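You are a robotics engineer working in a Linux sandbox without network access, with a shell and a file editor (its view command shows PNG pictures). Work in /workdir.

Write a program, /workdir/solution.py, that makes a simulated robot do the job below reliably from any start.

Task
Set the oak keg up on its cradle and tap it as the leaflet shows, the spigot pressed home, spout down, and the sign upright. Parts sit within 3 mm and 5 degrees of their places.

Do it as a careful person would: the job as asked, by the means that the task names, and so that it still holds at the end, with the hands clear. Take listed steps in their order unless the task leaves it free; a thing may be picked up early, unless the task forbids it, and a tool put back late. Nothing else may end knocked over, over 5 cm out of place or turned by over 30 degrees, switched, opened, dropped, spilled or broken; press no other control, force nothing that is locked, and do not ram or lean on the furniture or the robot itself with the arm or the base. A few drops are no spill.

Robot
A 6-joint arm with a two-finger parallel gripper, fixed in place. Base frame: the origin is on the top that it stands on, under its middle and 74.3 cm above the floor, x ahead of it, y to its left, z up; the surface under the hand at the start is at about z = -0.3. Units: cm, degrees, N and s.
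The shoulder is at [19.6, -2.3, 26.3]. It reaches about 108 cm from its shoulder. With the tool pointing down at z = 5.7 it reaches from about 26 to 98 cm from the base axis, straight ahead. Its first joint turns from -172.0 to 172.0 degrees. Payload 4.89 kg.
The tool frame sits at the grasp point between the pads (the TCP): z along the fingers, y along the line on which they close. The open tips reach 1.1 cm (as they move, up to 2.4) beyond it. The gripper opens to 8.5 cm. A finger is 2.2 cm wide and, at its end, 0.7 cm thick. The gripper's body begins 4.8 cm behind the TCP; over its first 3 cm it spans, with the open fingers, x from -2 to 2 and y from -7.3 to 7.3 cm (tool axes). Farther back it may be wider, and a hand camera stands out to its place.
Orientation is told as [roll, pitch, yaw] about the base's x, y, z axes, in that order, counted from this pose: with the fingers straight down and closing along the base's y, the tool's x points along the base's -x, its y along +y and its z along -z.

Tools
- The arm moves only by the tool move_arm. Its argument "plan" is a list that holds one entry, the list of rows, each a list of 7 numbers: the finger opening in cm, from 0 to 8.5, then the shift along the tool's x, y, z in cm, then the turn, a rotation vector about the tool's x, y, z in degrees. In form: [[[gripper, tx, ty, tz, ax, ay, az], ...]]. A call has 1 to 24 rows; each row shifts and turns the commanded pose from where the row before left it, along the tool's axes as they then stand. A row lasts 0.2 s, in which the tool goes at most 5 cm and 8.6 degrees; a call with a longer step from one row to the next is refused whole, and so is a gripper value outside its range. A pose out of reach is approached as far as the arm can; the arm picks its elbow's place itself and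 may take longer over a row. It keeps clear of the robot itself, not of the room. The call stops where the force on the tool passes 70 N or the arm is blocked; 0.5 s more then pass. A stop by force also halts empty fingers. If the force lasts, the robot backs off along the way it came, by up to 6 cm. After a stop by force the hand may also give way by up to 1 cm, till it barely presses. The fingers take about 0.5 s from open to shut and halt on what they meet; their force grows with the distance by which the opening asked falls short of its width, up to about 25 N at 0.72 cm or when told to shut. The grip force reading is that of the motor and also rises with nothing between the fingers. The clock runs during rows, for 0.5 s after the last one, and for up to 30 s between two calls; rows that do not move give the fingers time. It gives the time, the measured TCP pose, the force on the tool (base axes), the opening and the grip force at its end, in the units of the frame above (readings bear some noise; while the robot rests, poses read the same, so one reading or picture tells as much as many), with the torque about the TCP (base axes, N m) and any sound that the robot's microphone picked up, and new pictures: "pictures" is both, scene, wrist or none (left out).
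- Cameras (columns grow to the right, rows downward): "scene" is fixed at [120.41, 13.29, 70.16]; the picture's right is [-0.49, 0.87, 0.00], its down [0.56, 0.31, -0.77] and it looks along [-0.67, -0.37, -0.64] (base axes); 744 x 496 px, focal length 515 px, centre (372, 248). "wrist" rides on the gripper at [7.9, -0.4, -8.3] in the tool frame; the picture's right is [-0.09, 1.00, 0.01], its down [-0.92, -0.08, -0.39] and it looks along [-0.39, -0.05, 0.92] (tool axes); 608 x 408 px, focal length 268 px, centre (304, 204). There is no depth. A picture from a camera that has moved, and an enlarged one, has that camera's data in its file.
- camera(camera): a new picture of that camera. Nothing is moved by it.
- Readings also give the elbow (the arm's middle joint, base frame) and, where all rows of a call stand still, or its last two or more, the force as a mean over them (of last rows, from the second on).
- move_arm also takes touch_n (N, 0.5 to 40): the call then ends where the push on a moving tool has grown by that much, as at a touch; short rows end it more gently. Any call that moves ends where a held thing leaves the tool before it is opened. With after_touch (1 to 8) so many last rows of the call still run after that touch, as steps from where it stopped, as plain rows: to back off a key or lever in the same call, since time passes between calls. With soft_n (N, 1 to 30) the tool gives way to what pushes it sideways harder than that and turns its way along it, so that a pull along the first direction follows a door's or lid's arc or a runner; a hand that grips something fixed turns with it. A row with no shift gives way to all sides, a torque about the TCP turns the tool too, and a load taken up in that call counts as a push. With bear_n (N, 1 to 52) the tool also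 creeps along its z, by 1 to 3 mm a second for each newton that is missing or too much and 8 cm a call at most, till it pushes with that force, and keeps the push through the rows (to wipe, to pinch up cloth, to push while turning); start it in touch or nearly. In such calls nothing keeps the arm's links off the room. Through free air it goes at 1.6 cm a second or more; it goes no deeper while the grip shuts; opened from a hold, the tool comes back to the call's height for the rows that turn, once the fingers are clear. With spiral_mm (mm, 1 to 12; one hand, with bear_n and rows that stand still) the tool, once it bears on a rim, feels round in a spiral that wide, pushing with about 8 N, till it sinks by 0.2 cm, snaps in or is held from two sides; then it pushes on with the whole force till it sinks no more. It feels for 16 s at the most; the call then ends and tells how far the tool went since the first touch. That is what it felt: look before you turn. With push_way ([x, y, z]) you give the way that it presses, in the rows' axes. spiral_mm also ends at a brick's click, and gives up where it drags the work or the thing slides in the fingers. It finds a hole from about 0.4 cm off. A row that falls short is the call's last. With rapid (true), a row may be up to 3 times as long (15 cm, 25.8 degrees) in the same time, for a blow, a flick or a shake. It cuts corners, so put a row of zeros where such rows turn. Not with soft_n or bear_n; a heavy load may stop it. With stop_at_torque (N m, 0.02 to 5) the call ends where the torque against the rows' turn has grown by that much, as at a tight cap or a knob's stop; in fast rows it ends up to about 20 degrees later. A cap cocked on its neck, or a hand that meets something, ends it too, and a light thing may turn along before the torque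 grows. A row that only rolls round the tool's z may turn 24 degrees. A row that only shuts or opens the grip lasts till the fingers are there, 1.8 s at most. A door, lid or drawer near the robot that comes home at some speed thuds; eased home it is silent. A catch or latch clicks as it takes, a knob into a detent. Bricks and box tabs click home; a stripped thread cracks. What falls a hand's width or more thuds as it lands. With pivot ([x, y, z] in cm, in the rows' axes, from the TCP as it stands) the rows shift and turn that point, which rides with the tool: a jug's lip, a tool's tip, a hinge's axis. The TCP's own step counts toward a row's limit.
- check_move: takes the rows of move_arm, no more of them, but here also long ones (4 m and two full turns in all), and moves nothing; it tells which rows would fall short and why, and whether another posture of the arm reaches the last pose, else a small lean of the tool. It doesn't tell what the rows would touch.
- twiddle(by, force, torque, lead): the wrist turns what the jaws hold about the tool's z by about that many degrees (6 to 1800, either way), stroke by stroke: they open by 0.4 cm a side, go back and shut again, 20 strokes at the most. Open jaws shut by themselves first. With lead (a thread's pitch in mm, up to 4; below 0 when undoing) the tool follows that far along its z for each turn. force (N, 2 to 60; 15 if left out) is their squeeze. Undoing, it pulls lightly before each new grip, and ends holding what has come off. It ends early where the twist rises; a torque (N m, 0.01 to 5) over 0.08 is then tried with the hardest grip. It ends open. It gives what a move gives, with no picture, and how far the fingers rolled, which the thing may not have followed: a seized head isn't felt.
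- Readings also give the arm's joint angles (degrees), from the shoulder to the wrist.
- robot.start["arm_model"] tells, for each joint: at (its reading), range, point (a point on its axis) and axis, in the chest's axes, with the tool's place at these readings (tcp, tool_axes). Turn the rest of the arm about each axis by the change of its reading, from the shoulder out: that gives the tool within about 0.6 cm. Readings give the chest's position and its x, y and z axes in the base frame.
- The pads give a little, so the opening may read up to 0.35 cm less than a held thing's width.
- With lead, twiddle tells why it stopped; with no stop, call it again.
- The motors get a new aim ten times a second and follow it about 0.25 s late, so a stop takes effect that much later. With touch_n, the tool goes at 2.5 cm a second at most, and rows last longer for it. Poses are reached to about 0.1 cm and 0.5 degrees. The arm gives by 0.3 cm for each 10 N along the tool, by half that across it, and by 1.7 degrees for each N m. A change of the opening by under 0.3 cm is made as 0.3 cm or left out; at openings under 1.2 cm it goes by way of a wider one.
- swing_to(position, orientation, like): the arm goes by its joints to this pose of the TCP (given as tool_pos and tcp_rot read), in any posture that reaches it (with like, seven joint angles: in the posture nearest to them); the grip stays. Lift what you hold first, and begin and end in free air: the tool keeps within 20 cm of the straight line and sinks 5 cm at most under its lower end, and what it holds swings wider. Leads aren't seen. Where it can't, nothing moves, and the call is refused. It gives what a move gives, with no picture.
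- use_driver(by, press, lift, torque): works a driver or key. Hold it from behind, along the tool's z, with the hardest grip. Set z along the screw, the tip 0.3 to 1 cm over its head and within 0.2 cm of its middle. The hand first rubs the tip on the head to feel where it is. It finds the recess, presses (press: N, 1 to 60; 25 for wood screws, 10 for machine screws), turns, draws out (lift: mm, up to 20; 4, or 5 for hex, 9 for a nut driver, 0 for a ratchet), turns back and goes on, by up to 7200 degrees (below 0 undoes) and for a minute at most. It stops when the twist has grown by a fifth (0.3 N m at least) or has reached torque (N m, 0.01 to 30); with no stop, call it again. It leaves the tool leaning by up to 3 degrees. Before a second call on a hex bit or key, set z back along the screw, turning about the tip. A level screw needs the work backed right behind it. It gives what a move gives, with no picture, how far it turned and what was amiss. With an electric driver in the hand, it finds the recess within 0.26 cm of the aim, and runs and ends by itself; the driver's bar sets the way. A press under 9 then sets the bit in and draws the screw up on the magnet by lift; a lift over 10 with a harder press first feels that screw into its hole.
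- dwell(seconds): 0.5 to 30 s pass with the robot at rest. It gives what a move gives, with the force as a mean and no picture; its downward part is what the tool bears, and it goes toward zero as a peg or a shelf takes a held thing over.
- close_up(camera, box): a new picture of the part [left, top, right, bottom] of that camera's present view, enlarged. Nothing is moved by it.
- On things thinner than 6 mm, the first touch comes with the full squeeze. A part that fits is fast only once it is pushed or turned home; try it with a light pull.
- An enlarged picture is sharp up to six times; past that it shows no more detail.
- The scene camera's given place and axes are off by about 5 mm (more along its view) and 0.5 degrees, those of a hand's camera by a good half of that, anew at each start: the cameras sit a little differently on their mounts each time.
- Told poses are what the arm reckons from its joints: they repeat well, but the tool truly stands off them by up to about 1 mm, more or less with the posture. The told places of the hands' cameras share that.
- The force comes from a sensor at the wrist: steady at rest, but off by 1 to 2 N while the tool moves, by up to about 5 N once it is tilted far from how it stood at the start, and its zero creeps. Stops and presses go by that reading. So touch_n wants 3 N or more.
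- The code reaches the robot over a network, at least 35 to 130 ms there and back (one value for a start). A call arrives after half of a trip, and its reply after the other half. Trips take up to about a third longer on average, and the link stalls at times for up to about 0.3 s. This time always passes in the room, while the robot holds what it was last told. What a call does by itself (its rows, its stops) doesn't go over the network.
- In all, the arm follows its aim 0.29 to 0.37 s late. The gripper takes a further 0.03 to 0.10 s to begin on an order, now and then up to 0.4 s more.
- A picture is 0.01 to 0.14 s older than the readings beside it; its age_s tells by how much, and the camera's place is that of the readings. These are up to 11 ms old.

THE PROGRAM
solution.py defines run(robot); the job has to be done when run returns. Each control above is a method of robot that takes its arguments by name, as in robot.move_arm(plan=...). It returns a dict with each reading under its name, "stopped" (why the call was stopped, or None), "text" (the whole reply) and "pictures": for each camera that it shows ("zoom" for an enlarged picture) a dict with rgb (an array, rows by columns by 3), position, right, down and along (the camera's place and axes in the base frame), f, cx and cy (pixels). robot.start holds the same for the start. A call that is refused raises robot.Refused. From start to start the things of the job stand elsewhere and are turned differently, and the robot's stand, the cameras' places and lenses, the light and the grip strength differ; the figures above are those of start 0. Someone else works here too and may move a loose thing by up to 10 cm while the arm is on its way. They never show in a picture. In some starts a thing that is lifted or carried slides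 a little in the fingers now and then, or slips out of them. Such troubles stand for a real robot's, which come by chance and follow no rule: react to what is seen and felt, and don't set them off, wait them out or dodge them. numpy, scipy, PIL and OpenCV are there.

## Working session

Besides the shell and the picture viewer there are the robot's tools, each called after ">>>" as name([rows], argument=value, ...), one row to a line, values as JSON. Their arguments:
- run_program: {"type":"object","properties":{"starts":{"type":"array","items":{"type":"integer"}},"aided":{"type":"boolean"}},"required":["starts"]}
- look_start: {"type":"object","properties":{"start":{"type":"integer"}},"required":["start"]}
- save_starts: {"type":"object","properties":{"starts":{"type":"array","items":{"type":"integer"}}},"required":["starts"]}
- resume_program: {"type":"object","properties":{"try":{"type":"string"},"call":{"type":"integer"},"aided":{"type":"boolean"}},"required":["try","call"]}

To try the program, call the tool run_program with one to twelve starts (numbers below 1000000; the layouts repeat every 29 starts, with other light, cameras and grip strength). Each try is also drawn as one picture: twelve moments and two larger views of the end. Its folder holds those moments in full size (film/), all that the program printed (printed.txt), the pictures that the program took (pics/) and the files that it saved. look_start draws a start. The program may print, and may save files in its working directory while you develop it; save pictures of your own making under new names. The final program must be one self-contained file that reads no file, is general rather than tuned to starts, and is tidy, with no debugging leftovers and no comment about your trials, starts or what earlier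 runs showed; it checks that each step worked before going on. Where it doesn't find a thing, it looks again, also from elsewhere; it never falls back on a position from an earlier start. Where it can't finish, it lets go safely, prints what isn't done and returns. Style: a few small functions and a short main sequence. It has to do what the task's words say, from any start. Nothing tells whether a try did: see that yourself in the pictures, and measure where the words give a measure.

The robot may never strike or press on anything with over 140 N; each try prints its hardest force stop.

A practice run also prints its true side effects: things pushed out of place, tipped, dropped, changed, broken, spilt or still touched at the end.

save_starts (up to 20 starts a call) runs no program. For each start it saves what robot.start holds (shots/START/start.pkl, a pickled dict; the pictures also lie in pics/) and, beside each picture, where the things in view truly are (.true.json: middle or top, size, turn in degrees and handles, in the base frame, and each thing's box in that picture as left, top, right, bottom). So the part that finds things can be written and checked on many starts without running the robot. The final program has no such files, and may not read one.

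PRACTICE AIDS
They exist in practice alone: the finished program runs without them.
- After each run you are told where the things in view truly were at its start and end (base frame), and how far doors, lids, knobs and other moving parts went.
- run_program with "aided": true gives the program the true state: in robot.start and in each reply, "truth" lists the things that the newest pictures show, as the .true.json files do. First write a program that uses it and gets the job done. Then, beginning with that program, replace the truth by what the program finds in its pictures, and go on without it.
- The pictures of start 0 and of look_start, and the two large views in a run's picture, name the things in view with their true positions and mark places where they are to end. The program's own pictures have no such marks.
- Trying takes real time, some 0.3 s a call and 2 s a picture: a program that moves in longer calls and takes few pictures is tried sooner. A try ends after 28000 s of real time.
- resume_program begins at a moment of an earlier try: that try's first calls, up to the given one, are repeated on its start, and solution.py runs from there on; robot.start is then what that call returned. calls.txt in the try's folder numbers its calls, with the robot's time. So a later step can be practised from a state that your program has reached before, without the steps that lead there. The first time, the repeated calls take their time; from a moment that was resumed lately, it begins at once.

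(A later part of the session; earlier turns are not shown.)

>>> resume_program(try="011_start7", call=283, aided=true)

```text
start 7: the program ran to its end; ended at 937 s after 399 calls; force stops 0; side effects: none; picture: runs/014_start7/film.png
truly, at the start (base frame, cm): cradle rail middle [29.4, -33.0, 1.2], turned -10.0 degrees; cradle saddle middle [52.7, -13.6, 1.8], turned -161.0 degrees; cradle rail middle [32.2, -13.6, 1.2], turned -169.0 degrees; cradle saddle middle [20.1, -59.2, 1.8], turned 159.0 degrees; small oak keg middle [74.1, -36.0, 6.8], turned 175.0 degrees; spigot handle middle [26.1, -53.6, 1.2], turned 57.0 degrees; wooden bung middle [60.1, -47.6, 0.5], turned 97.0 degrees; vent peg middle [6.5, -35.7, 0.9], turned 52.0 degrees; copper drip dish middle [75.5, -17.3, 0.4], turned -75.0 degrees; chalk sign middle [10.0, -40.3, 2.2], turned 175.0 degrees; wooden spigot middle [31.1, -46.4, 2.2], turned 175.0 degrees
truly, at the end (base frame, cm): cradle rail middle [44.9, -34.4, 1.9], turned -95.0 degrees; cradle saddle middle [49.5, -30.6, 3.7], turned 175.0 degrees; cradle rail middle [53.3, -35.1, 1.9], turned 85.0 degrees; cradle saddle middle [48.8, -39.0, 3.7], turned -5.0 degrees; small oak keg middle [49.1, -35.8, 10.5], turned 175.0 degrees; spigot handle middle [50.5, -26.8, 8.5], turned 17.0 degrees; wooden bung middle [60.1, -47.6, 0.5], turned 97.0 degrees; vent peg middle [6.5, -35.7, 0.9], turned 52.0 degrees; copper drip dish middle [50.1, -24.1, 1.2], turned -1.0 degrees; chalk sign middle [10.0, -40.3, 2.2], turned 175.0 degrees; wooden spigot middle [49.8, -27.6, 5.9], turned 175.0 degrees; keg leaflet middle [52.9, -63.4, 12.2], turned 167.0 degrees
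Traceback (most recent call last):
  File "solution.py", line 1417, in run
    try: _run(_rec)
         ~~~~^^^^^^
  File "solution.py", line 1387, in run
    fit(bench, *step)
    ~~~^^^^^^^^^^^^^^
  File "solution.py", line 1446, in fit
    _fit(bench, name, *a)
    ~~~~^^^^^^^^^^^^^^^^^
  File "solution.py", line 1373, in fit
    find_again(bench, other)
    ~~~~~~~~~~^^^^^^^^^^^^^^
  File "solution.py", line 1065, in find_again
    raise GiveUp(f'the {thing.name} was not found')
<run_path>.GiveUp: the handle was not found

real 425 s, robot 370 s, cpu 58
```

```bash
cd /workdir && ./L | grep -v "hold\|neighb\|grip"
```

```text
[283] ==== spigot
[287] before spigot [-0.02 0.06 -0.01 -0.14 0.08 -0.01] 0.94 lean 3 cost 0 5
[293] base [-0.03 0.04 0.04 0. -0. 0.] 0.6
[294] over [0.01 -2.42 -0.01 0.06 0.07 0.05] [0.4 0.3 -0.1]
[295] base [-0.02 0.04 0.04 -0. 0. -0.] 0.58
[296] over [0.03 -2.07 0.01 -0.04 0.03 0.05] [0.9 0.1 -0.2]
[298] step [-0.02 -1.89 0.02] [0.4 0.1 0.1] 0
[299] step [-0.04 -1.7 0.01] [0.3 0.1 0.3] 0
[300] step [0.02 -1.48 -0.01] [0.4 0.1 0.1] 0
[301] step [-0.04 -1.28 0.07] [0.4 0.3 -0.4] 0
[302] step [0.05 -1.04 0.05] [0. 0.2 -0.3] 0
[303] step [-0. -0.85 0.04] [0.2 0.2 -0.2] 0
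[304] step [-0.06 -0.65 0.04] [0.4 -0.1 -0.] 0
[305] step [0.02 -0.43 0.03] [0.3 -0.1 -0.3] 0
[306] step [0.01 -0.31 0.03] [0.2 0. -0.1] 0
[307] step [-0.05 -0.14 0.01] [0.2 -1.6 -0.5] 0
[308] step [-0.02 0.05 0.01] [0.4 -2.5 -0.2] 0
[309] step [-0.05 0.24 -0.] [0.4 -2.5 -1.1] 0
[310] SOUND heard: snap
[310] step [-0.02 0.52 0.02] [0.7 -3.4 0.6] 0
[311] pull 2.1288252210322836
[319] inspected spigot [-0.04 0.11 -0.07 0.66 -0.09 0.04] 0.95
[325] keg now [-0.03 0.05 0.01 0.38 0.02 -0.03] rel [-0.01 -11.25 -2.42 0.13 -0.18 0.06]
[325] ==== handle
[329] before handle [0. -0.01 -0.02 0.27 0.1 0.43] 0.83 lean 1 cost 5 2
[335] base [0.01 0.05 0.02 -0.01 0.02 0.01] 0.91
[336] over [-0.03 0.01 2.41 0.26 0.36 -0.07] [0.5 0. 0.3]
[337] base [0.01 0.04 0.01 -0.01 0.02 0.05] 0.89
[338] over [-0.01 -0.07 2.01 -0.17 0.27 -0.17] [0.4 -0.3 0.1]
[340] step [0.02 -0.06 1.83] [-0.2 -0.3 -0.3] 0
[341] step [0.01 -0.04 1.6] [0.1 0.1 0.] 0
[342] step [0.02 0.01 1.42] [-0. 0.7 1.8] 2
[343] step [0.01 0.1 1.39] [0. -0.3 -0.] 0
[344] step [-0.01 0.09 1.19] [0.1 0.1 -0.1] 0
[345] step [-0.02 0.09 0.99] [0.1 0.2 0.1] 0
[346] step [-0.02 0.08 0.77] [0. -0.1 0.1] 0
[347] step [-0.03 0.1 0.57] [-0.1 -0.3 0.] 0
[348] step [-0.01 0.08 0.35] [0.2 -0.1 0.1] 0
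[349] step [0. 0.07 0.14] [0.1 0.2 0.2] 0
[350] step [0. 0.07 0.1] [0.1 0.2 2.2] 0
[351] step [-0.03 0.08 -0.12] [0. -0.8 3.1] 0
[352] step [-0.02 0.06 -0.31] [-0. -0.5 2.8] 0
[353] step [-0.07 0.09 -0.38] [0.9 -1.7 6.2] 0
[354] step [-0.06 0.04 -0.52] [-0.3 -3.8 8.4] 0
[362] inspected handle [-0.08 -0.35 0.1 -10.43 0.73 0.16] 0.83
[368] keg now [-0.03 0.18 0.01 0.37 0.01 -0.03] rel [-0.1 -11.77 -2.88 -10.29 0.55 0.21]
[373] before handle [-0.13 -0.29 0.07 -7.18 0.97 0.27] 0.74 lean 1 cost 9 7
[379] base [0.08 0.11 -0.03 -0. -0. 0.05] 0.79
[380] over [0.07 0. 2.39 0.14 -0.04 0.18] [0.3 -0.1 -0.1]
[381] base [0. 0. 0. 0. 0. 0.] 0.0
[383] over [0.08 0.05 1.93 0.17 -0.25 -0.14] [0.5 0.4 0.2]
[385] step [0.08 0.04 1.81] [0.1 -0.2 -0.1] 0
[386] step [0.07 0.05 1.61] [0.1 -0.4 0.3] 0
[387] step [0.09 0.05 1.39] [-0.1 -0.2 -0.] 0
[388] step [0.08 0.03 1.19] [-0.2 -0.2 -0.1] 0
[389] step [0.06 0.05 0.98] [-0.1 -0.2 -0.1] 0
[390] step [0.11 -0.06 0.79] [-0.6 -0.3 0.1] 0
[391] step [0.07 -0.04 0.58] [-0.7 -0.2 0.8] 0
[392] step [0.08 -0.04 0.47] [-0.6 -0.4 2.1] 2
[393] step [-0.02 -0.05 0.49] [-0.1 -0.2 2.2] 0
[394] step [-0.01 -0.07 0.35] [-0.1 0.7 5.7] 0
[395] step [0.04 -0.14 0.31] [-0.4 0.8 7.4] 0
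[396] step [0.12 -0.15 0.24] [-1.4 2. 11.7] 0
[397] step [0.15 -0.18 0.21] [0. 4.7 15.8] 0
[398] step [0.17 -0.12 0.13] [-0. 5.2 20.] 0
[399] step [0.22 -0.13 0.08] [-0.9 7.3 23.8] 0
[400] step [0.25 -0.14 0.03] [1.3 8.6 26.7] 0
[401] step [0.32 -0.13 -0.1] [1.9 10.5 29.8] 0
[402] step [0.26 -0.03 -0.32] [2.5 13.1 31.4] 0
[403] step [0.26 -0.23 -0.54] [3.3 8.5 28.3] 0
[411] inspected handle [0.14 -0.2 -0.47 -2.56 -0.06 12.08] 0.38
[417] keg now [-0.06 0.36 0.01 4.25 -0.45 -1.38] rel [0.11 -11.58 -2.71 -1.13 -1.67 -166.51]
[440] found handle [0.06 0.06 0.05 0.04] 0.26 [52.65 -44.39 2.08] 2.0
[446] found handle [0.06 0.06 0.05 0.04] 0.3 [52.68 -44.51 2.68] 0.4
[452] found handle [0.06 0.06 0.05 0.04] 0.34 [43.9 -21.92 1.97] 1.5
[458] found handle [0.06 0.06 0.05 0.04] 0.15 [31.82 -41.92 1.14] 2.7
[506] found handle [0.07 0.07 0.06 0.04] 0.24 [21.2 -45.1 1.03] 0.5
[513] found handle [0.07 0.07 0.06 0.04] 0.24 [57.28 -21.14 1.31] 1.1
[519] found handle [0.07 0.07 0.06 0.04] 0.16 [112.98 -18.63 0.79] 0.7
[526] found handle [0.07 0.07 0.06 0.04] 0.17 [58.54 -20.51 0.99] 0.9
[548] found handle [0.05 0.05 0.03 0.03] 0.13 [44.17 -22.59 2.84] 0.5
[554] found handle [0.05 0.05 0.03 0.03] 0.22 [31.57 -41.86 0.95] 1.3
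[600] found handle [0.3 0.1 0.1 0.08] 0.46 [52.91 -45. 1.11] 3.9
[623] found handle [0.11 0.09 0.04 0.02] 0.28 [41.96 -44.12 1.11] 0.3
[629] found handle [0.11 0.09 0.04 0.02] 0.24 [31.53 -42.06 0.76] 2.0
[676] found handle [0.27 0.18 0.09 0.07] 0.25 [55.99 -45.51 1.02] 2.2
[682] found handle [0.27 0.18 0.09 0.07] 0.19 [56.89 -45.43 1.83] 3.6
[682] Traceback (most recent call last):
 File "solution.py", line 1417, in run
 try: _run(_rec)
 ~~~~^^^^^^
 File "solution.py", line 1387, in run
 fit(bench, *step)
 ~~~^^^^^^^^^^^^^^
 File "solution.py", line 1446, in fit
 _fit(bench, name, *a)
 ~~~~^^^^^^^^^^^^^^^^^
 File "solution.py", line 1373, in fit
 find_again(bench, other)
 ~~~~~~~~~~^^^^^^^^^^^^^^
 File "solution.py", line 1065, in find_again
 raise GiveUp(f'the {thing.name} was not found')
<run_path>.GiveUp: the handle was not found

[682] real 425 s, robot 370 s, cpu 58
```

```bash
cd /workdir && ls && wc -l src/* && cat build.sh && cat dev/cfg.json && cat dev/tail_rec.py && cat dev/p1.py && cat L
```

```text
L
build.sh
dev
pics
runs
shots
solution.py
src
src_v1
start0
tmp
  222 src/10_geometry.py
  144 src/20_kit.py
  134 src/30_arm_model.py
  226 src/40_vision.py
   92 src/50_arm.py
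   96 src/60_bench.py
  181 src/70_finding.py
  113 src/75_planning.py
  135 src/80_handling.py
   44 src/90_main.py
 1387 total
#!/bin/bash
# build.sh: dev build with recorder;  build.sh final: clean build
cd /workdir; cat src/*.py > dev/sol.py
if [ "$1" = final ]; then grep -v "print('DBG" dev/sol.py > solution.py; else cat dev/sol.py dev/tail_rec.py > solution.py; fi
python3 -c "import ast;ast.parse(open('/workdir/solution.py').read())"
{"state":"/workdir/runs/011_start7/state_283_spigot.pkl","patch":"/workdir/dev/p1.py"}


# ---- dev recorder
import pickle as _pk, time as _tm, traceback as _tb, os as _os
_run = run
class _Rec:
    def __init__(s, robot):
        s._r = robot; s.start = robot.start; s.Refused = robot.Refused; s.n = 0
        if s.start['time_s'] > 0: s.start = dict(_pk.load(open('/workdir/shots/0/start.pkl', 'rb')), time_s=s.start['time_s'])
        s.f = open('rec.pkl', 'wb'); _pk.dump(robot.start, s.f); s.busy = 0
    def __getattr__(s, name):
        def call(**kw):
            t = _tm.time(); r = getattr(s._r, name)(**kw); s.n += 1; s.busy += _tm.time() - t
            q = dict(r); q['pictures'] = {k: dict(p, rgb=cv2.imencode('.png', p['rgb'])[1]) for k, p in r.get('pictures', {}).items()}
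            _pk.dump((name, kw, q), s.f)
            if r.get('stopped') and 'as much as was asked' not in r['stopped']: print(f'  STOP {r["stopped"]}')
            for k in r:
                if 'sound' in k or 'heard' in k: print(f'  SOUND {k}: {r[k]}')
            return r
        return call
_print = print
_rec = None
def print(*a):
    with open('log.txt', 'a') as f: _print(f'[{_rec.n if _rec else 0}]', *a, file=f)
    if not str(a[0]).startswith(('DBG', '  ')): _print(*a)
def run(robot):
    global _rec
    np.set_printoptions(precision=3, suppress=True, linewidth=200); cv2.setNumThreads(1)
    _rec = _Rec(robot); t = _tm.time()
    try: _run(_rec)
    except _Done: pass
    except Exception: print(_tb.format_exc())
    print('real %.0f s, robot %.0f s, cpu %.0f' % (_tm.time() - t, _rec.busy, _tm.process_time())); _rec.f.close()

# ---- dev: state dumps and resume
import json as _js
_cfg = _js.load(open('/workdir/dev/cfg.json'))
def _dump(bench, tag):
    a = bench.arm; r = a.robot; a.robot = None
    import sys; sys.modules.setdefault(Bench.__module__, type(sys)('m')).__dict__.update({k: globals()[k] for k in ('Bench', 'Arm', 'Thing', 'Shape', 'View', 'Grip', 'Place')})
    _pk.dump(bench, open(f'state_{_rec.n}_{tag}.pkl', 'wb')); a.robot = r
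_survey, _fit = survey, fit
def survey(bench):
    if _rec.start['time_s'] > 0:
        import sys; sys.modules.setdefault(Bench.__module__, type(sys)('m')).__dict__.update({k: globals()[k] for k in ('Bench', 'Arm', 'Thing', 'Shape', 'View', 'Grip', 'Place')})
        bench.__dict__.update(_pk.load(open(_cfg['state'], 'rb')).__dict__); bench.arm.robot = _rec; bench.arm.heard = ''
        _rec.n = int(_cfg['state'].split('_')[-2])
        bench.skip = sum(t.place is not None for t in bench.things)
        for t in bench.things:
            if t.name != 'leaflet': t.__dict__.update({k: v for k, v in Thing(t.name, bench.scale).__dict__.items() if k not in t.__dict__ or k in ('shape', 'grips', 'rests')})
    else:
        _survey(bench); bench.skip = 0
class _Done(BaseException): pass
def fit(bench, name, *a):
    if bench.skip > 0: bench.skip -= 1; return
    _dump(bench, name)
    if name == _cfg.get('stop'): raise _Done()
    print('DBG ====', name)
    _fit(bench, name, *a)
if _cfg.get('patch'): exec(open(_cfg['patch']).read())
_put = put
def put(bench, place):
    th = bench.held
    _put(bench, place)
    keg = bench.named('keg')[0]
    a = inspect(bench, keg); print('DBG keg now', offset(keg.place.goal, keg.pose).round(2), 'rel', (offset(keg.pose, th.pose)/np.r_[[bench.scale]*3,1,1,1]).round(2))
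#!/bin/bash
# L [run-glob]: show a log (default newest)
d=$(ls -dt /workdir/runs/${1:-}* | head -1); sed 's/DBG //; s/  */ /g; s/\[ /[/g; s/ \]/]/g' $d/log.txt | cut -c1-${W:-140}
```

```bash
cd /workdir && cat src/00* src/10_geometry.py src/20_kit.py
```

```text
"""Set the oak keg up on its cradle and tap it, in the order of the leaflet.

Every part has a small 3-D model. The models are found and fitted by their edges in the
cameras' pictures, and the same models keep the arm's moves clear of the things around.
Lengths are in cm, angles in degrees, poses are 4 x 4 matrices in the base frame.
"""
import itertools
from dataclasses import dataclass
from functools import cached_property, lru_cache

import cv2
import numpy as np
from numpy.linalg import inv, norm
from scipy.ndimage import maximum_filter
from scipy.optimize import least_squares
from scipy.spatial import ConvexHull
from scipy.spatial.transform import Rotation


class Trouble(Exception):
    """A try has not worked."""


class GiveUp(Exception):
    """The job cannot go on."""


# ---------------------------------------------------------------- poses

def shift(x=0.0, y=0.0, z=0.0):
    pose = np.eye(4)
    pose[:3, 3] = x, y, z
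    return pose


def turn(x=0.0, y=0.0, z=0.0):
    """The turn by a rotation vector."""
    pose = np.eye(4)
    pose[:3, :3] = cv2.Rodrigues(np.radians([x, y, z]))[0]
    return pose


def nudge(six):
    return shift(*six[:3]) @ turn(*six[3:6])


def offset(a, b):
    """The shift and rotation vector that lead from pose a to pose b, in the axes of a."""
    step = inv(a) @ b
    return np.r_[step[:3, 3], Rotation.from_matrix(step[:3, :3]).as_rotvec(degrees=True)]


def apply(pose, points):
    return np.asarray(points) @ pose[:3, :3].T + pose[:3, 3]


def heading(vector):
    return np.degrees(np.arctan2(vector[1], vector[0]))


def angle(u, v):
    return np.degrees(np.arccos(np.clip(np.dot(u, v) / norm(u) / norm(v), -1, 1)))


def tilt(pose):
    return angle(pose[:3, 2], [0, 0, 1])


def grid(*axes):
    return np.stack(np.meshgrid(*axes, indexing='ij'), -1)


# ---------------------------------------------------------------- shapes

class Shape:
    """Convex solids, with points on their edges and rings on their round sides.

    An edge point is [place, direction]; a ring is [centre, axis, radius, slope].
    """

    def __init__(self, solids=(), edges=(), rings=(), faces=None):
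        self.solids = list(solids)
        self.faces = faces or [np.unique(ConvexHull(solid).equations.round(4), axis=0) for solid in solids]
        self.edges = np.reshape(edges, (-1, 6))
        self.rings = np.reshape(rings, (-1, 8))

    def __add__(self, other):
        return Shape(self.solids + other.solids, np.r_[self.edges, other.edges], np.r_[self.rings, other.rings],
                     self.faces + other.faces)

    def moved(self, pose=np.eye(4), scale=1.0):
        edges, rings = self.edges.copy(), self.rings.copy()
        for rows in edges, rings:
            rows[:, :3] = apply(pose, rows[:, :3]) * scale
            rows[:, 3:6] = rows[:, 3:6] @ pose[:3, :3].T
        rings[:, 6] *= scale
        return Shape([apply(pose, solid) * scale for solid in self.solids], edges, rings,
                     [faces @ inv(pose) * [1, 1, 1, scale] for faces in self.faces])

    @cached_property
    def corners(self):
        return np.concatenate(self.solids or [self.edges[:, :3]])

    @cached_property
    def middle(self):
        return (self.corners.min(0) + self.corners.max(0)) / 2

    @cached_property
    def radius(self):
        return norm(self.corners - self.middle, axis=1).max()

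    @cached_property
    def bounds(self):
        return np.array([[solid.min(0), solid.max(0)] for solid in self.solids]).reshape(-1, 2, 3)

    @cached_property
    def skin(self):
        """Points all over the surface, closer together on small solids."""
        points = []
        for solid in self.solids:
            pitch = 0.15 + 0.08 * np.median(np.ptp(solid, axis=0)) + 0.02 * np.ptp(solid, axis=0).max()
            steps = np.linspace(0, 1, int(norm(np.ptp(solid, axis=0)) / pitch) + 2)
            shares = np.array([(a, b, 1 - a - b) for a in steps for b in steps if a + b < 1.001])
            dense = (shares @ solid[ConvexHull(solid).simplices]).reshape(-1, 3)
            points += [solid, dense[np.unique((dense / pitch).round(), axis=0, return_index=True)[1]]]
        return np.concatenate(points)

    def gap(self, points, most):
        """The distance of the nearest of the points from the solids, where it is under the given most."""
        near = (self.bounds[:, 0] < points.max(0) + most).all(1) & (self.bounds[:, 1] > points.min(0) - most).all(1)
        least = most
        for i in np.flatnonzero(near):
            close = points[((points > self.bounds[i, 0] - most) & (points < self.bounds[i, 1] + most)).all(1)]
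            if len(close):
                least = min(least, (self.faces[i][:, :3] @ close.T + self.faces[i][:, 3:]).max(0).min())
        return least

    def hides(self, eye, points, margin=-0.03):
        """Which of the points cannot be seen from the eye."""
        hidden = np.zeros(len(points), bool)
        for faces in self.faces:
            at_eye = faces[:, :3] @ eye + faces[:, 3] - margin
            if at_eye.max() < 0:
                continue
            rate = (points - eye) @ faces[:, :3].T + 1e-12
            crossing = -at_eye / rate
            hidden |= np.where(rate < 0, crossing, 0).max(1) < np.where(rate > 0, crossing, 1).min(1)
        return hidden

    def outline(self, eye):
        """The edge points, sides of round things included, that the eye can see."""
        centre, axis, radius, slope = np.split(self.rings, [3, 6, 7], axis=1)
        height = ((eye - centre) * axis).sum(1, keepdims=True)
        toward = eye - centre - height * axis
        reach = norm(toward, axis=1, keepdims=True) + 1e-9
        cos = (radius + slope * height) / reach
        found = [self.edges]
        for side in 1, -1:
            out = (cos * toward + side * np.sqrt(np.abs(1 - cos ** 2)) * np.cross(axis, toward)) / reach
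            found.append(np.c_[centre + radius * out, axis + slope * out][np.abs(cos[:, 0]) < 0.9])
        found = np.concatenate(found)
        sight = found[:, :3] - eye
        found = found[norm(np.cross(sight, found[:, 3:]), axis=1) > 0.25 * norm(sight, axis=1)]
        return found[~self.hides(eye, found[:, :3])]


def lines(corners, closed=True, pitch=0.25):
    corners = np.array(corners, float)
    edges = []
    for a, b in zip(corners, np.roll(corners, -1, 0) if closed else corners[1:]):
        count = round(norm(b - a) / pitch)
        edges += [np.r_[a + (b - a) * (i + 0.5) / count, (b - a) / norm(b - a)] for i in range(count)]
    return Shape(edges=edges)


def rectangle(x, y, z, half_x, half_y, pitch=0.25):
    return lines([(x + i * half_x, y + j * half_y, z) for i, j in ((-1, -1), (1, -1), (1, 1), (-1, 1))], pitch=pitch)


def circle(radius, z):
    a = np.linspace(0, 2 * np.pi, int(16 + 12 * radius), endpoint=False)
    return Shape(edges=np.c_[radius * np.cos(a), radius * np.sin(a), z + 0 * a, -np.sin(a), np.cos(a), 0 * a])


def block(x, y, z):
    """A solid without edges, from its extents."""
    return Shape([grid(x, y, z).reshape(-1, 3).astype(float)])


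def lathe(*profile, rims=()):
    """A convex solid turned about z, from (radius, z) pairs; rims are the numbers of its sharp ones."""
    a = np.linspace(0, 2 * np.pi, 24, endpoint=False)
    solid = np.concatenate([np.c_[r * np.cos(a), r * np.sin(a), z + 0 * a] for r, z in profile])
    rings = []
    for (r0, z0), (r1, z1) in zip(profile, profile[1:]):
        count = int((z1 - z0) / (0.1 + 0.04 * r0))
        rings += [[0, 0, z0 + t * (z1 - z0), 0, 0, 1, r0 + t * (r1 - r0), (r1 - r0) / (z1 - z0)]
                  for t in (np.arange(count) + 0.5) / max(count, 1)]
    return sum((circle(*profile[i]) for i in rims), Shape([solid], rings=rings))


def rounded_block(x, y, z, radius):
    corners = block(*[(low + radius, high - radius) for low, high in (x, y, z)]).corners
    rods = sum((lathe((radius, 0), (radius, norm(b - a))).moved(shift(*a) @ turn(*np.cross([0, 0, 90], b > a)))
                for a, b in itertools.combinations(corners, 2) if (a != b).sum() == 1), Shape())
    return Shape([rods.corners], rings=rods.rings)


def plank(half, *columns):
    """A plank that is mirrored in x, from the columns (x0, x1, bottom, top at x0, top at x1) of its right half."""
    columns = [(-b, -a, low, hb, ha) for a, b, low, ha, hb in columns[::-1] if a > 0] + list(columns)
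    path = [p for a, b, _, ha, hb in columns for p in ((a, ha), (b, hb))]
    path += [p for a, b, low, _, _ in columns[::-1] for p in ((b, low), (a, low))]
    path = np.array([p for p, _ in itertools.groupby(path)], float)
    bends = np.array([angle(p - a, b - p) for a, p, b in zip(np.roll(path, 1, 0), path, np.roll(path, -1, 0))])
    solids = [np.array([(x, y, z) for x, z in ((a, low), (b, low), (a, ha), (b, hb)) for y in (-half, half)])
              for a, b, low, ha, hb in columns]
    sides = [lines([(x, y, z) for x, z in path[bends > 1]]) for y in (-half, half)]
    across = [lines([(x, -half, z), (x, half, z)], False, 0.15) for x, z in path[bends > 30]]
    return sum(sides + across, Shape(solids))


# ---------------------------------------------------------------- the kit, at its largest size

@dataclass
class Grip:
    """A place for the pads: a frame whose y they close along, the width there, how far the tips go past it."""
    frame: np.ndarray
    width: float
    depth: float
    cost: float = 0


@dataclass
class Kind:
    """A thing as it stands when fitted, z up. It looks the same after a turn by repeat (0 if it is round)."""
    shape: Shape
    repeat: int = 360
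    grips: tuple = ()
    falls: tuple = ()       # the turns by which it may come to lie otherwise than upright
    floors: tuple = ()      # the heights over the bench at which parts stand on it or in it


ALONG_Y = turn(x=-90)
BOARD_THICKNESS, SLOT_DEPTH, CHOCK_Z = 1.6, 0.8, 6.65
RAIL_X, SADDLE_Y, SADDLE_Z, TAP_Y, SIGN_AT = 4.5, 4.5, 0.4, -11.25, (6.8, -12.8)
KEG_Z, HEAD_Y, TAP_Z, NECK_TOP = 9.07, -7.25, -2.42, 8.6
STAVE = [(5.98, 2.41), (5.86, 3.41), (5.35, 6.81), (5.05, 8.17)]
TAP_HOLE = circle(0.725, HEAD_Y).moved(shift(z=TAP_Z) @ ALONG_Y)
ON_SIDE, ON_END, ON_HEAD = (90, 0, 0), (0, 90, 0), (180, 0, 0)

KINDS = {
    'board': Kind(
        block((-11, 11), (-15, 10), (-BOARD_THICKNESS, 0)) + rectangle(0, -2.5, 0, 11, 12.5, 0.5)
        + rectangle(0, -2.5, -BOARD_THICKNESS, 11, 12.5, 1) + rectangle(0, TAP_Y, 0, 2.525, 2.525)
        + rectangle(RAIL_X, 0, 0, 0.755, 8.575) + rectangle(-RAIL_X, 0, 0, 0.755, 8.575)
        + rectangle(*SIGN_AT, 0, 3.075, 0.35), floors=(BOARD_THICKNESS - SLOT_DEPTH, BOARD_THICKNESS)),
    'leaflet': Kind(
        Shape([np.array([(x, y, z) for x in (-20.9, 20.9) for y, z in ((0, 0), (0, 0.3), (15.1, 26.4), (19.2, 0))])])
        + rectangle(0, -15.05, 0, 20.9, 15.05, 1).moved(shift(z=0.3) @ turn(x=-120))),
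    'chock': Kind(block((-5.9, 5.9), (-5.2, 5.2), (0, 0.6)) + block((-4.6, 4.6), (-5.2, 5.2), (0, 2.2))),
    'rack': Kind(
        plank(1.4, (-7, 7, 0, 2.8, 2.8), (7, 8.2, 0, 0.3, 0.3)) + circle(0.55, 2.8)
        + circle(0.38, 2.8).moved(shift(5)), floors=(1.15,)),
    'stand': Kind(plank(1.2, (-4, 4, 0, 1.4, 1.4), (4, 5.2, 0, 0.3, 0.3)), 180, floors=(0.4,)),
    'rail': Kind(
        plank(0.705, (-3.75, 3.75, 0, 4, 4), (3.75, 5.26, 0, 2.6, 2.6), (5.26, 8.51, 0, 4, 4)), 180,
        [Grip(shift(x, 0, 3), 1.4, 0.9, 5 * abs(x)) for x in (0, -2.5, 2.5, -7, 7)]
        + [Grip(shift(x, 0, 2) @ ALONG_Y, 4.0, 0.45, 40 + abs(x)) for x in (0, -7, 7)], (ON_SIDE, ON_END, ON_HEAD)),
    'saddle': Kind(
        plank(0.705, (-1.15, 1.15, 0, 3, 3), (1.15, 3.26, 0, 3, 3.88), (3.26, 3.75, 0, 3.88, 4.38),
              (3.75, 4.85, 1.4, 4.38, 5.5), (4.85, 5.26, 1.4, 5.5, 5.5), (5.26, 6.61, 0, 5.5, 5.5)), 180,
        [Grip(shift(x, 0, z), 1.4, 1.0, 6 * abs(x)) for x, z in ((0, 1.9), (-2, 2.2), (2, 2.2), (-5.3, 4), (5.3, 4))]
        + [Grip(shift(x, 0, 2.75) @ ALONG_Y, 5.5, 0.45, 40) for x in (-5.8, 5.8)], (ON_SIDE, ON_END, ON_HEAD)),
    'dish': Kind(
        lathe((2.39, 0), (2.405, 2.37), rims=[0, 1]) + circle(2.16, 2.37), 0,
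        [Grip(shift(z=2), 4.8, 0.6), Grip(shift(z=1.2), 4.8, 0.8, 30)], (ON_SIDE, ON_HEAD)),
    'keg': Kind(
        (lathe(*[(r, -y) for r, y in STAVE[::-1]], (6.02, 0), *STAVE, rims=[0, 1, 2, 3, 5, 6, 7, 8])
         + circle(4.1, 8.26) + circle(4.1, -8.26)).moved(ALONG_Y) + lathe((1.755, 5.6), (1.755, 8.14))
        + lathe((2.005, 8.14), (2.005, NECK_TOP), rims=[0, 1]) + circle(1.14, NECK_TOP), 360,
        [Grip(shift(z=8.3) @ turn(z=yaw), 4.0, 1.3, 0.1 * abs(yaw)) for yaw in range(-90, 90, 15)],
        ((0, 120, 0), (0, -120, 0), ON_SIDE, (-90, 0, 0))),
    'spigot': Kind(
        plank(1.305, (-1.205, 1.205, -1.18, 1.2, 1.2)) + circle(0.54, 1.2) + lathe((0.55, -2.8), (0.55, -1.2))
        + (lathe((1.055, 1.3), (1.055, 3.92), (0.92, 4.05), rims=[0, 1])
           + lathe((0.675, 4.05), (0.675, 5.68), (0.54, 5.82), rims=[0, 2])).moved(ALONG_Y), 360,
        [Grip(turn(z=90), 2.4, 0.6)] + [Grip(shift(y=2.5) @ turn(y=roll) @ turn(z=90), 2.1, 0.7, 40 + 0.5 * abs(roll))
                                        for roll in range(-75, 91, 15)], (ON_END, (0, -90, 0), (0, 180, 0), ON_SIDE)),
    'handle': Kind(
        lathe((0.47, 0), (0.47, 1.77), rims=[0]) + lathe((0.8, 1.77), (0.8, 2.43), rims=[0, 1])
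        + rounded_block((-1.695, 1.695), (-0.59, 0.59), (2.5, 4.1), 0.27), 180,
        [Grip(shift(z=3.3), 1.2, 0.6), Grip(shift(z=3.3) @ turn(z=90), 3.4, 0.7, 5)], ((98, 0, 0), ON_HEAD)),
    'bung': Kind(
        lathe((0.92, 0), (0.92, 1), rims=[0]) + lathe((1.505, 1), (1.505, 2.6), rims=[0, 1]) + circle(0.47, 2.6), 0,
        [Grip(shift(z=1.9), 3.0, 0.6)], (ON_SIDE, ON_HEAD)),
    'peg': Kind(
        lathe((0.305, 0), (0.305, 1.6), rims=[0]) + lathe((0.705, 1.6), (0.705, 3.2), (0.5, 3.4), rims=[0, 1, 2]), 0,
        [Grip(shift(z=2.5), 1.4, 0.6)], (ON_SIDE, ON_HEAD)),
    'sign': Kind(
        plank(0.3, (-3, 3, 0, 5.5, 5.5)), 180,
        [Grip(shift(x, 0, 4.3), 0.6, 0.9, 10 * abs(x)) for x in (0, -1.8, 1.8)]
        + [Grip(shift(z=4.3) @ turn(z=90), 6.0, 0.9, 40)]
        + [Grip(shift(x, 0, 2.75) @ ALONG_Y, 5.5, 0.9, 40) for x in (-1.8, 1.8)], (ON_SIDE, ON_END, ON_HEAD)),
}


def scaled(pose, scale):
    return shift(*(pose[:3, 3] * (scale - 1))) @ pose


class Thing:
    """One thing on the bench, at the kit's size."""

    def __init__(self, name, scale, pose=None):
        kind = KINDS[name]
        self.name, self.pose, self.repeat = name, pose, kind.repeat
        self.known, self.place = pose is not None, None
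        self.shape = kind.shape.moved(scale=scale)
        self.grips = [Grip(scaled(grip.frame, scale), grip.width * scale, grip.depth * scale, grip.cost)
                      for grip in kind.grips]
        self.floors = [z * scale for z in kind.floors]
        self.rests = [self.resting(turn(*fall)) for fall in ((0, 0, 0), *kind.falls)]

    @property
    def body(self):
        return self.shape.moved(self.pose)

    @property
    def middle(self):
        return apply(self.pose, self.shape.middle)

    def resting(self, attitude):
        """Its pose in this attitude on a floor, with its middle over the origin."""
        x, y, _ = apply(attitude, self.shape.middle)
        return shift(-x, -y, -apply(attitude, self.shape.corners)[:, 2].min()) @ attitude

    def likenesses(self, pose):
        """The poses in which it looks as in this one."""
        return [pose @ turn(z=yaw) for yaw in range(0, 360, self.repeat or 10)]

    def likeness(self, pose, near):
        """The one of them that is nearest to another pose."""
        yaw = heading((inv(pose) @ near)[:3, 0])
        return pose @ turn(z=round(yaw / self.repeat) * self.repeat if self.repeat else yaw)


@dataclass
class Place:
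    """Where a thing goes: its seat on a base, how far it enters there and along which way of the base."""
    base: Thing
    seat: np.ndarray
    entry: float = 0
    push: float = 0
    inward: tuple = (0, 0, -1)
    mark: Shape = None      # what to aim by, where the base's own edges are hidden

    @property
    def goal(self):
        return self.base.pose @ self.seat

    @property
    def way(self):
        return self.base.pose[:3, :3] @ self.inward

cat: 'src/00*': No such file or directory
```

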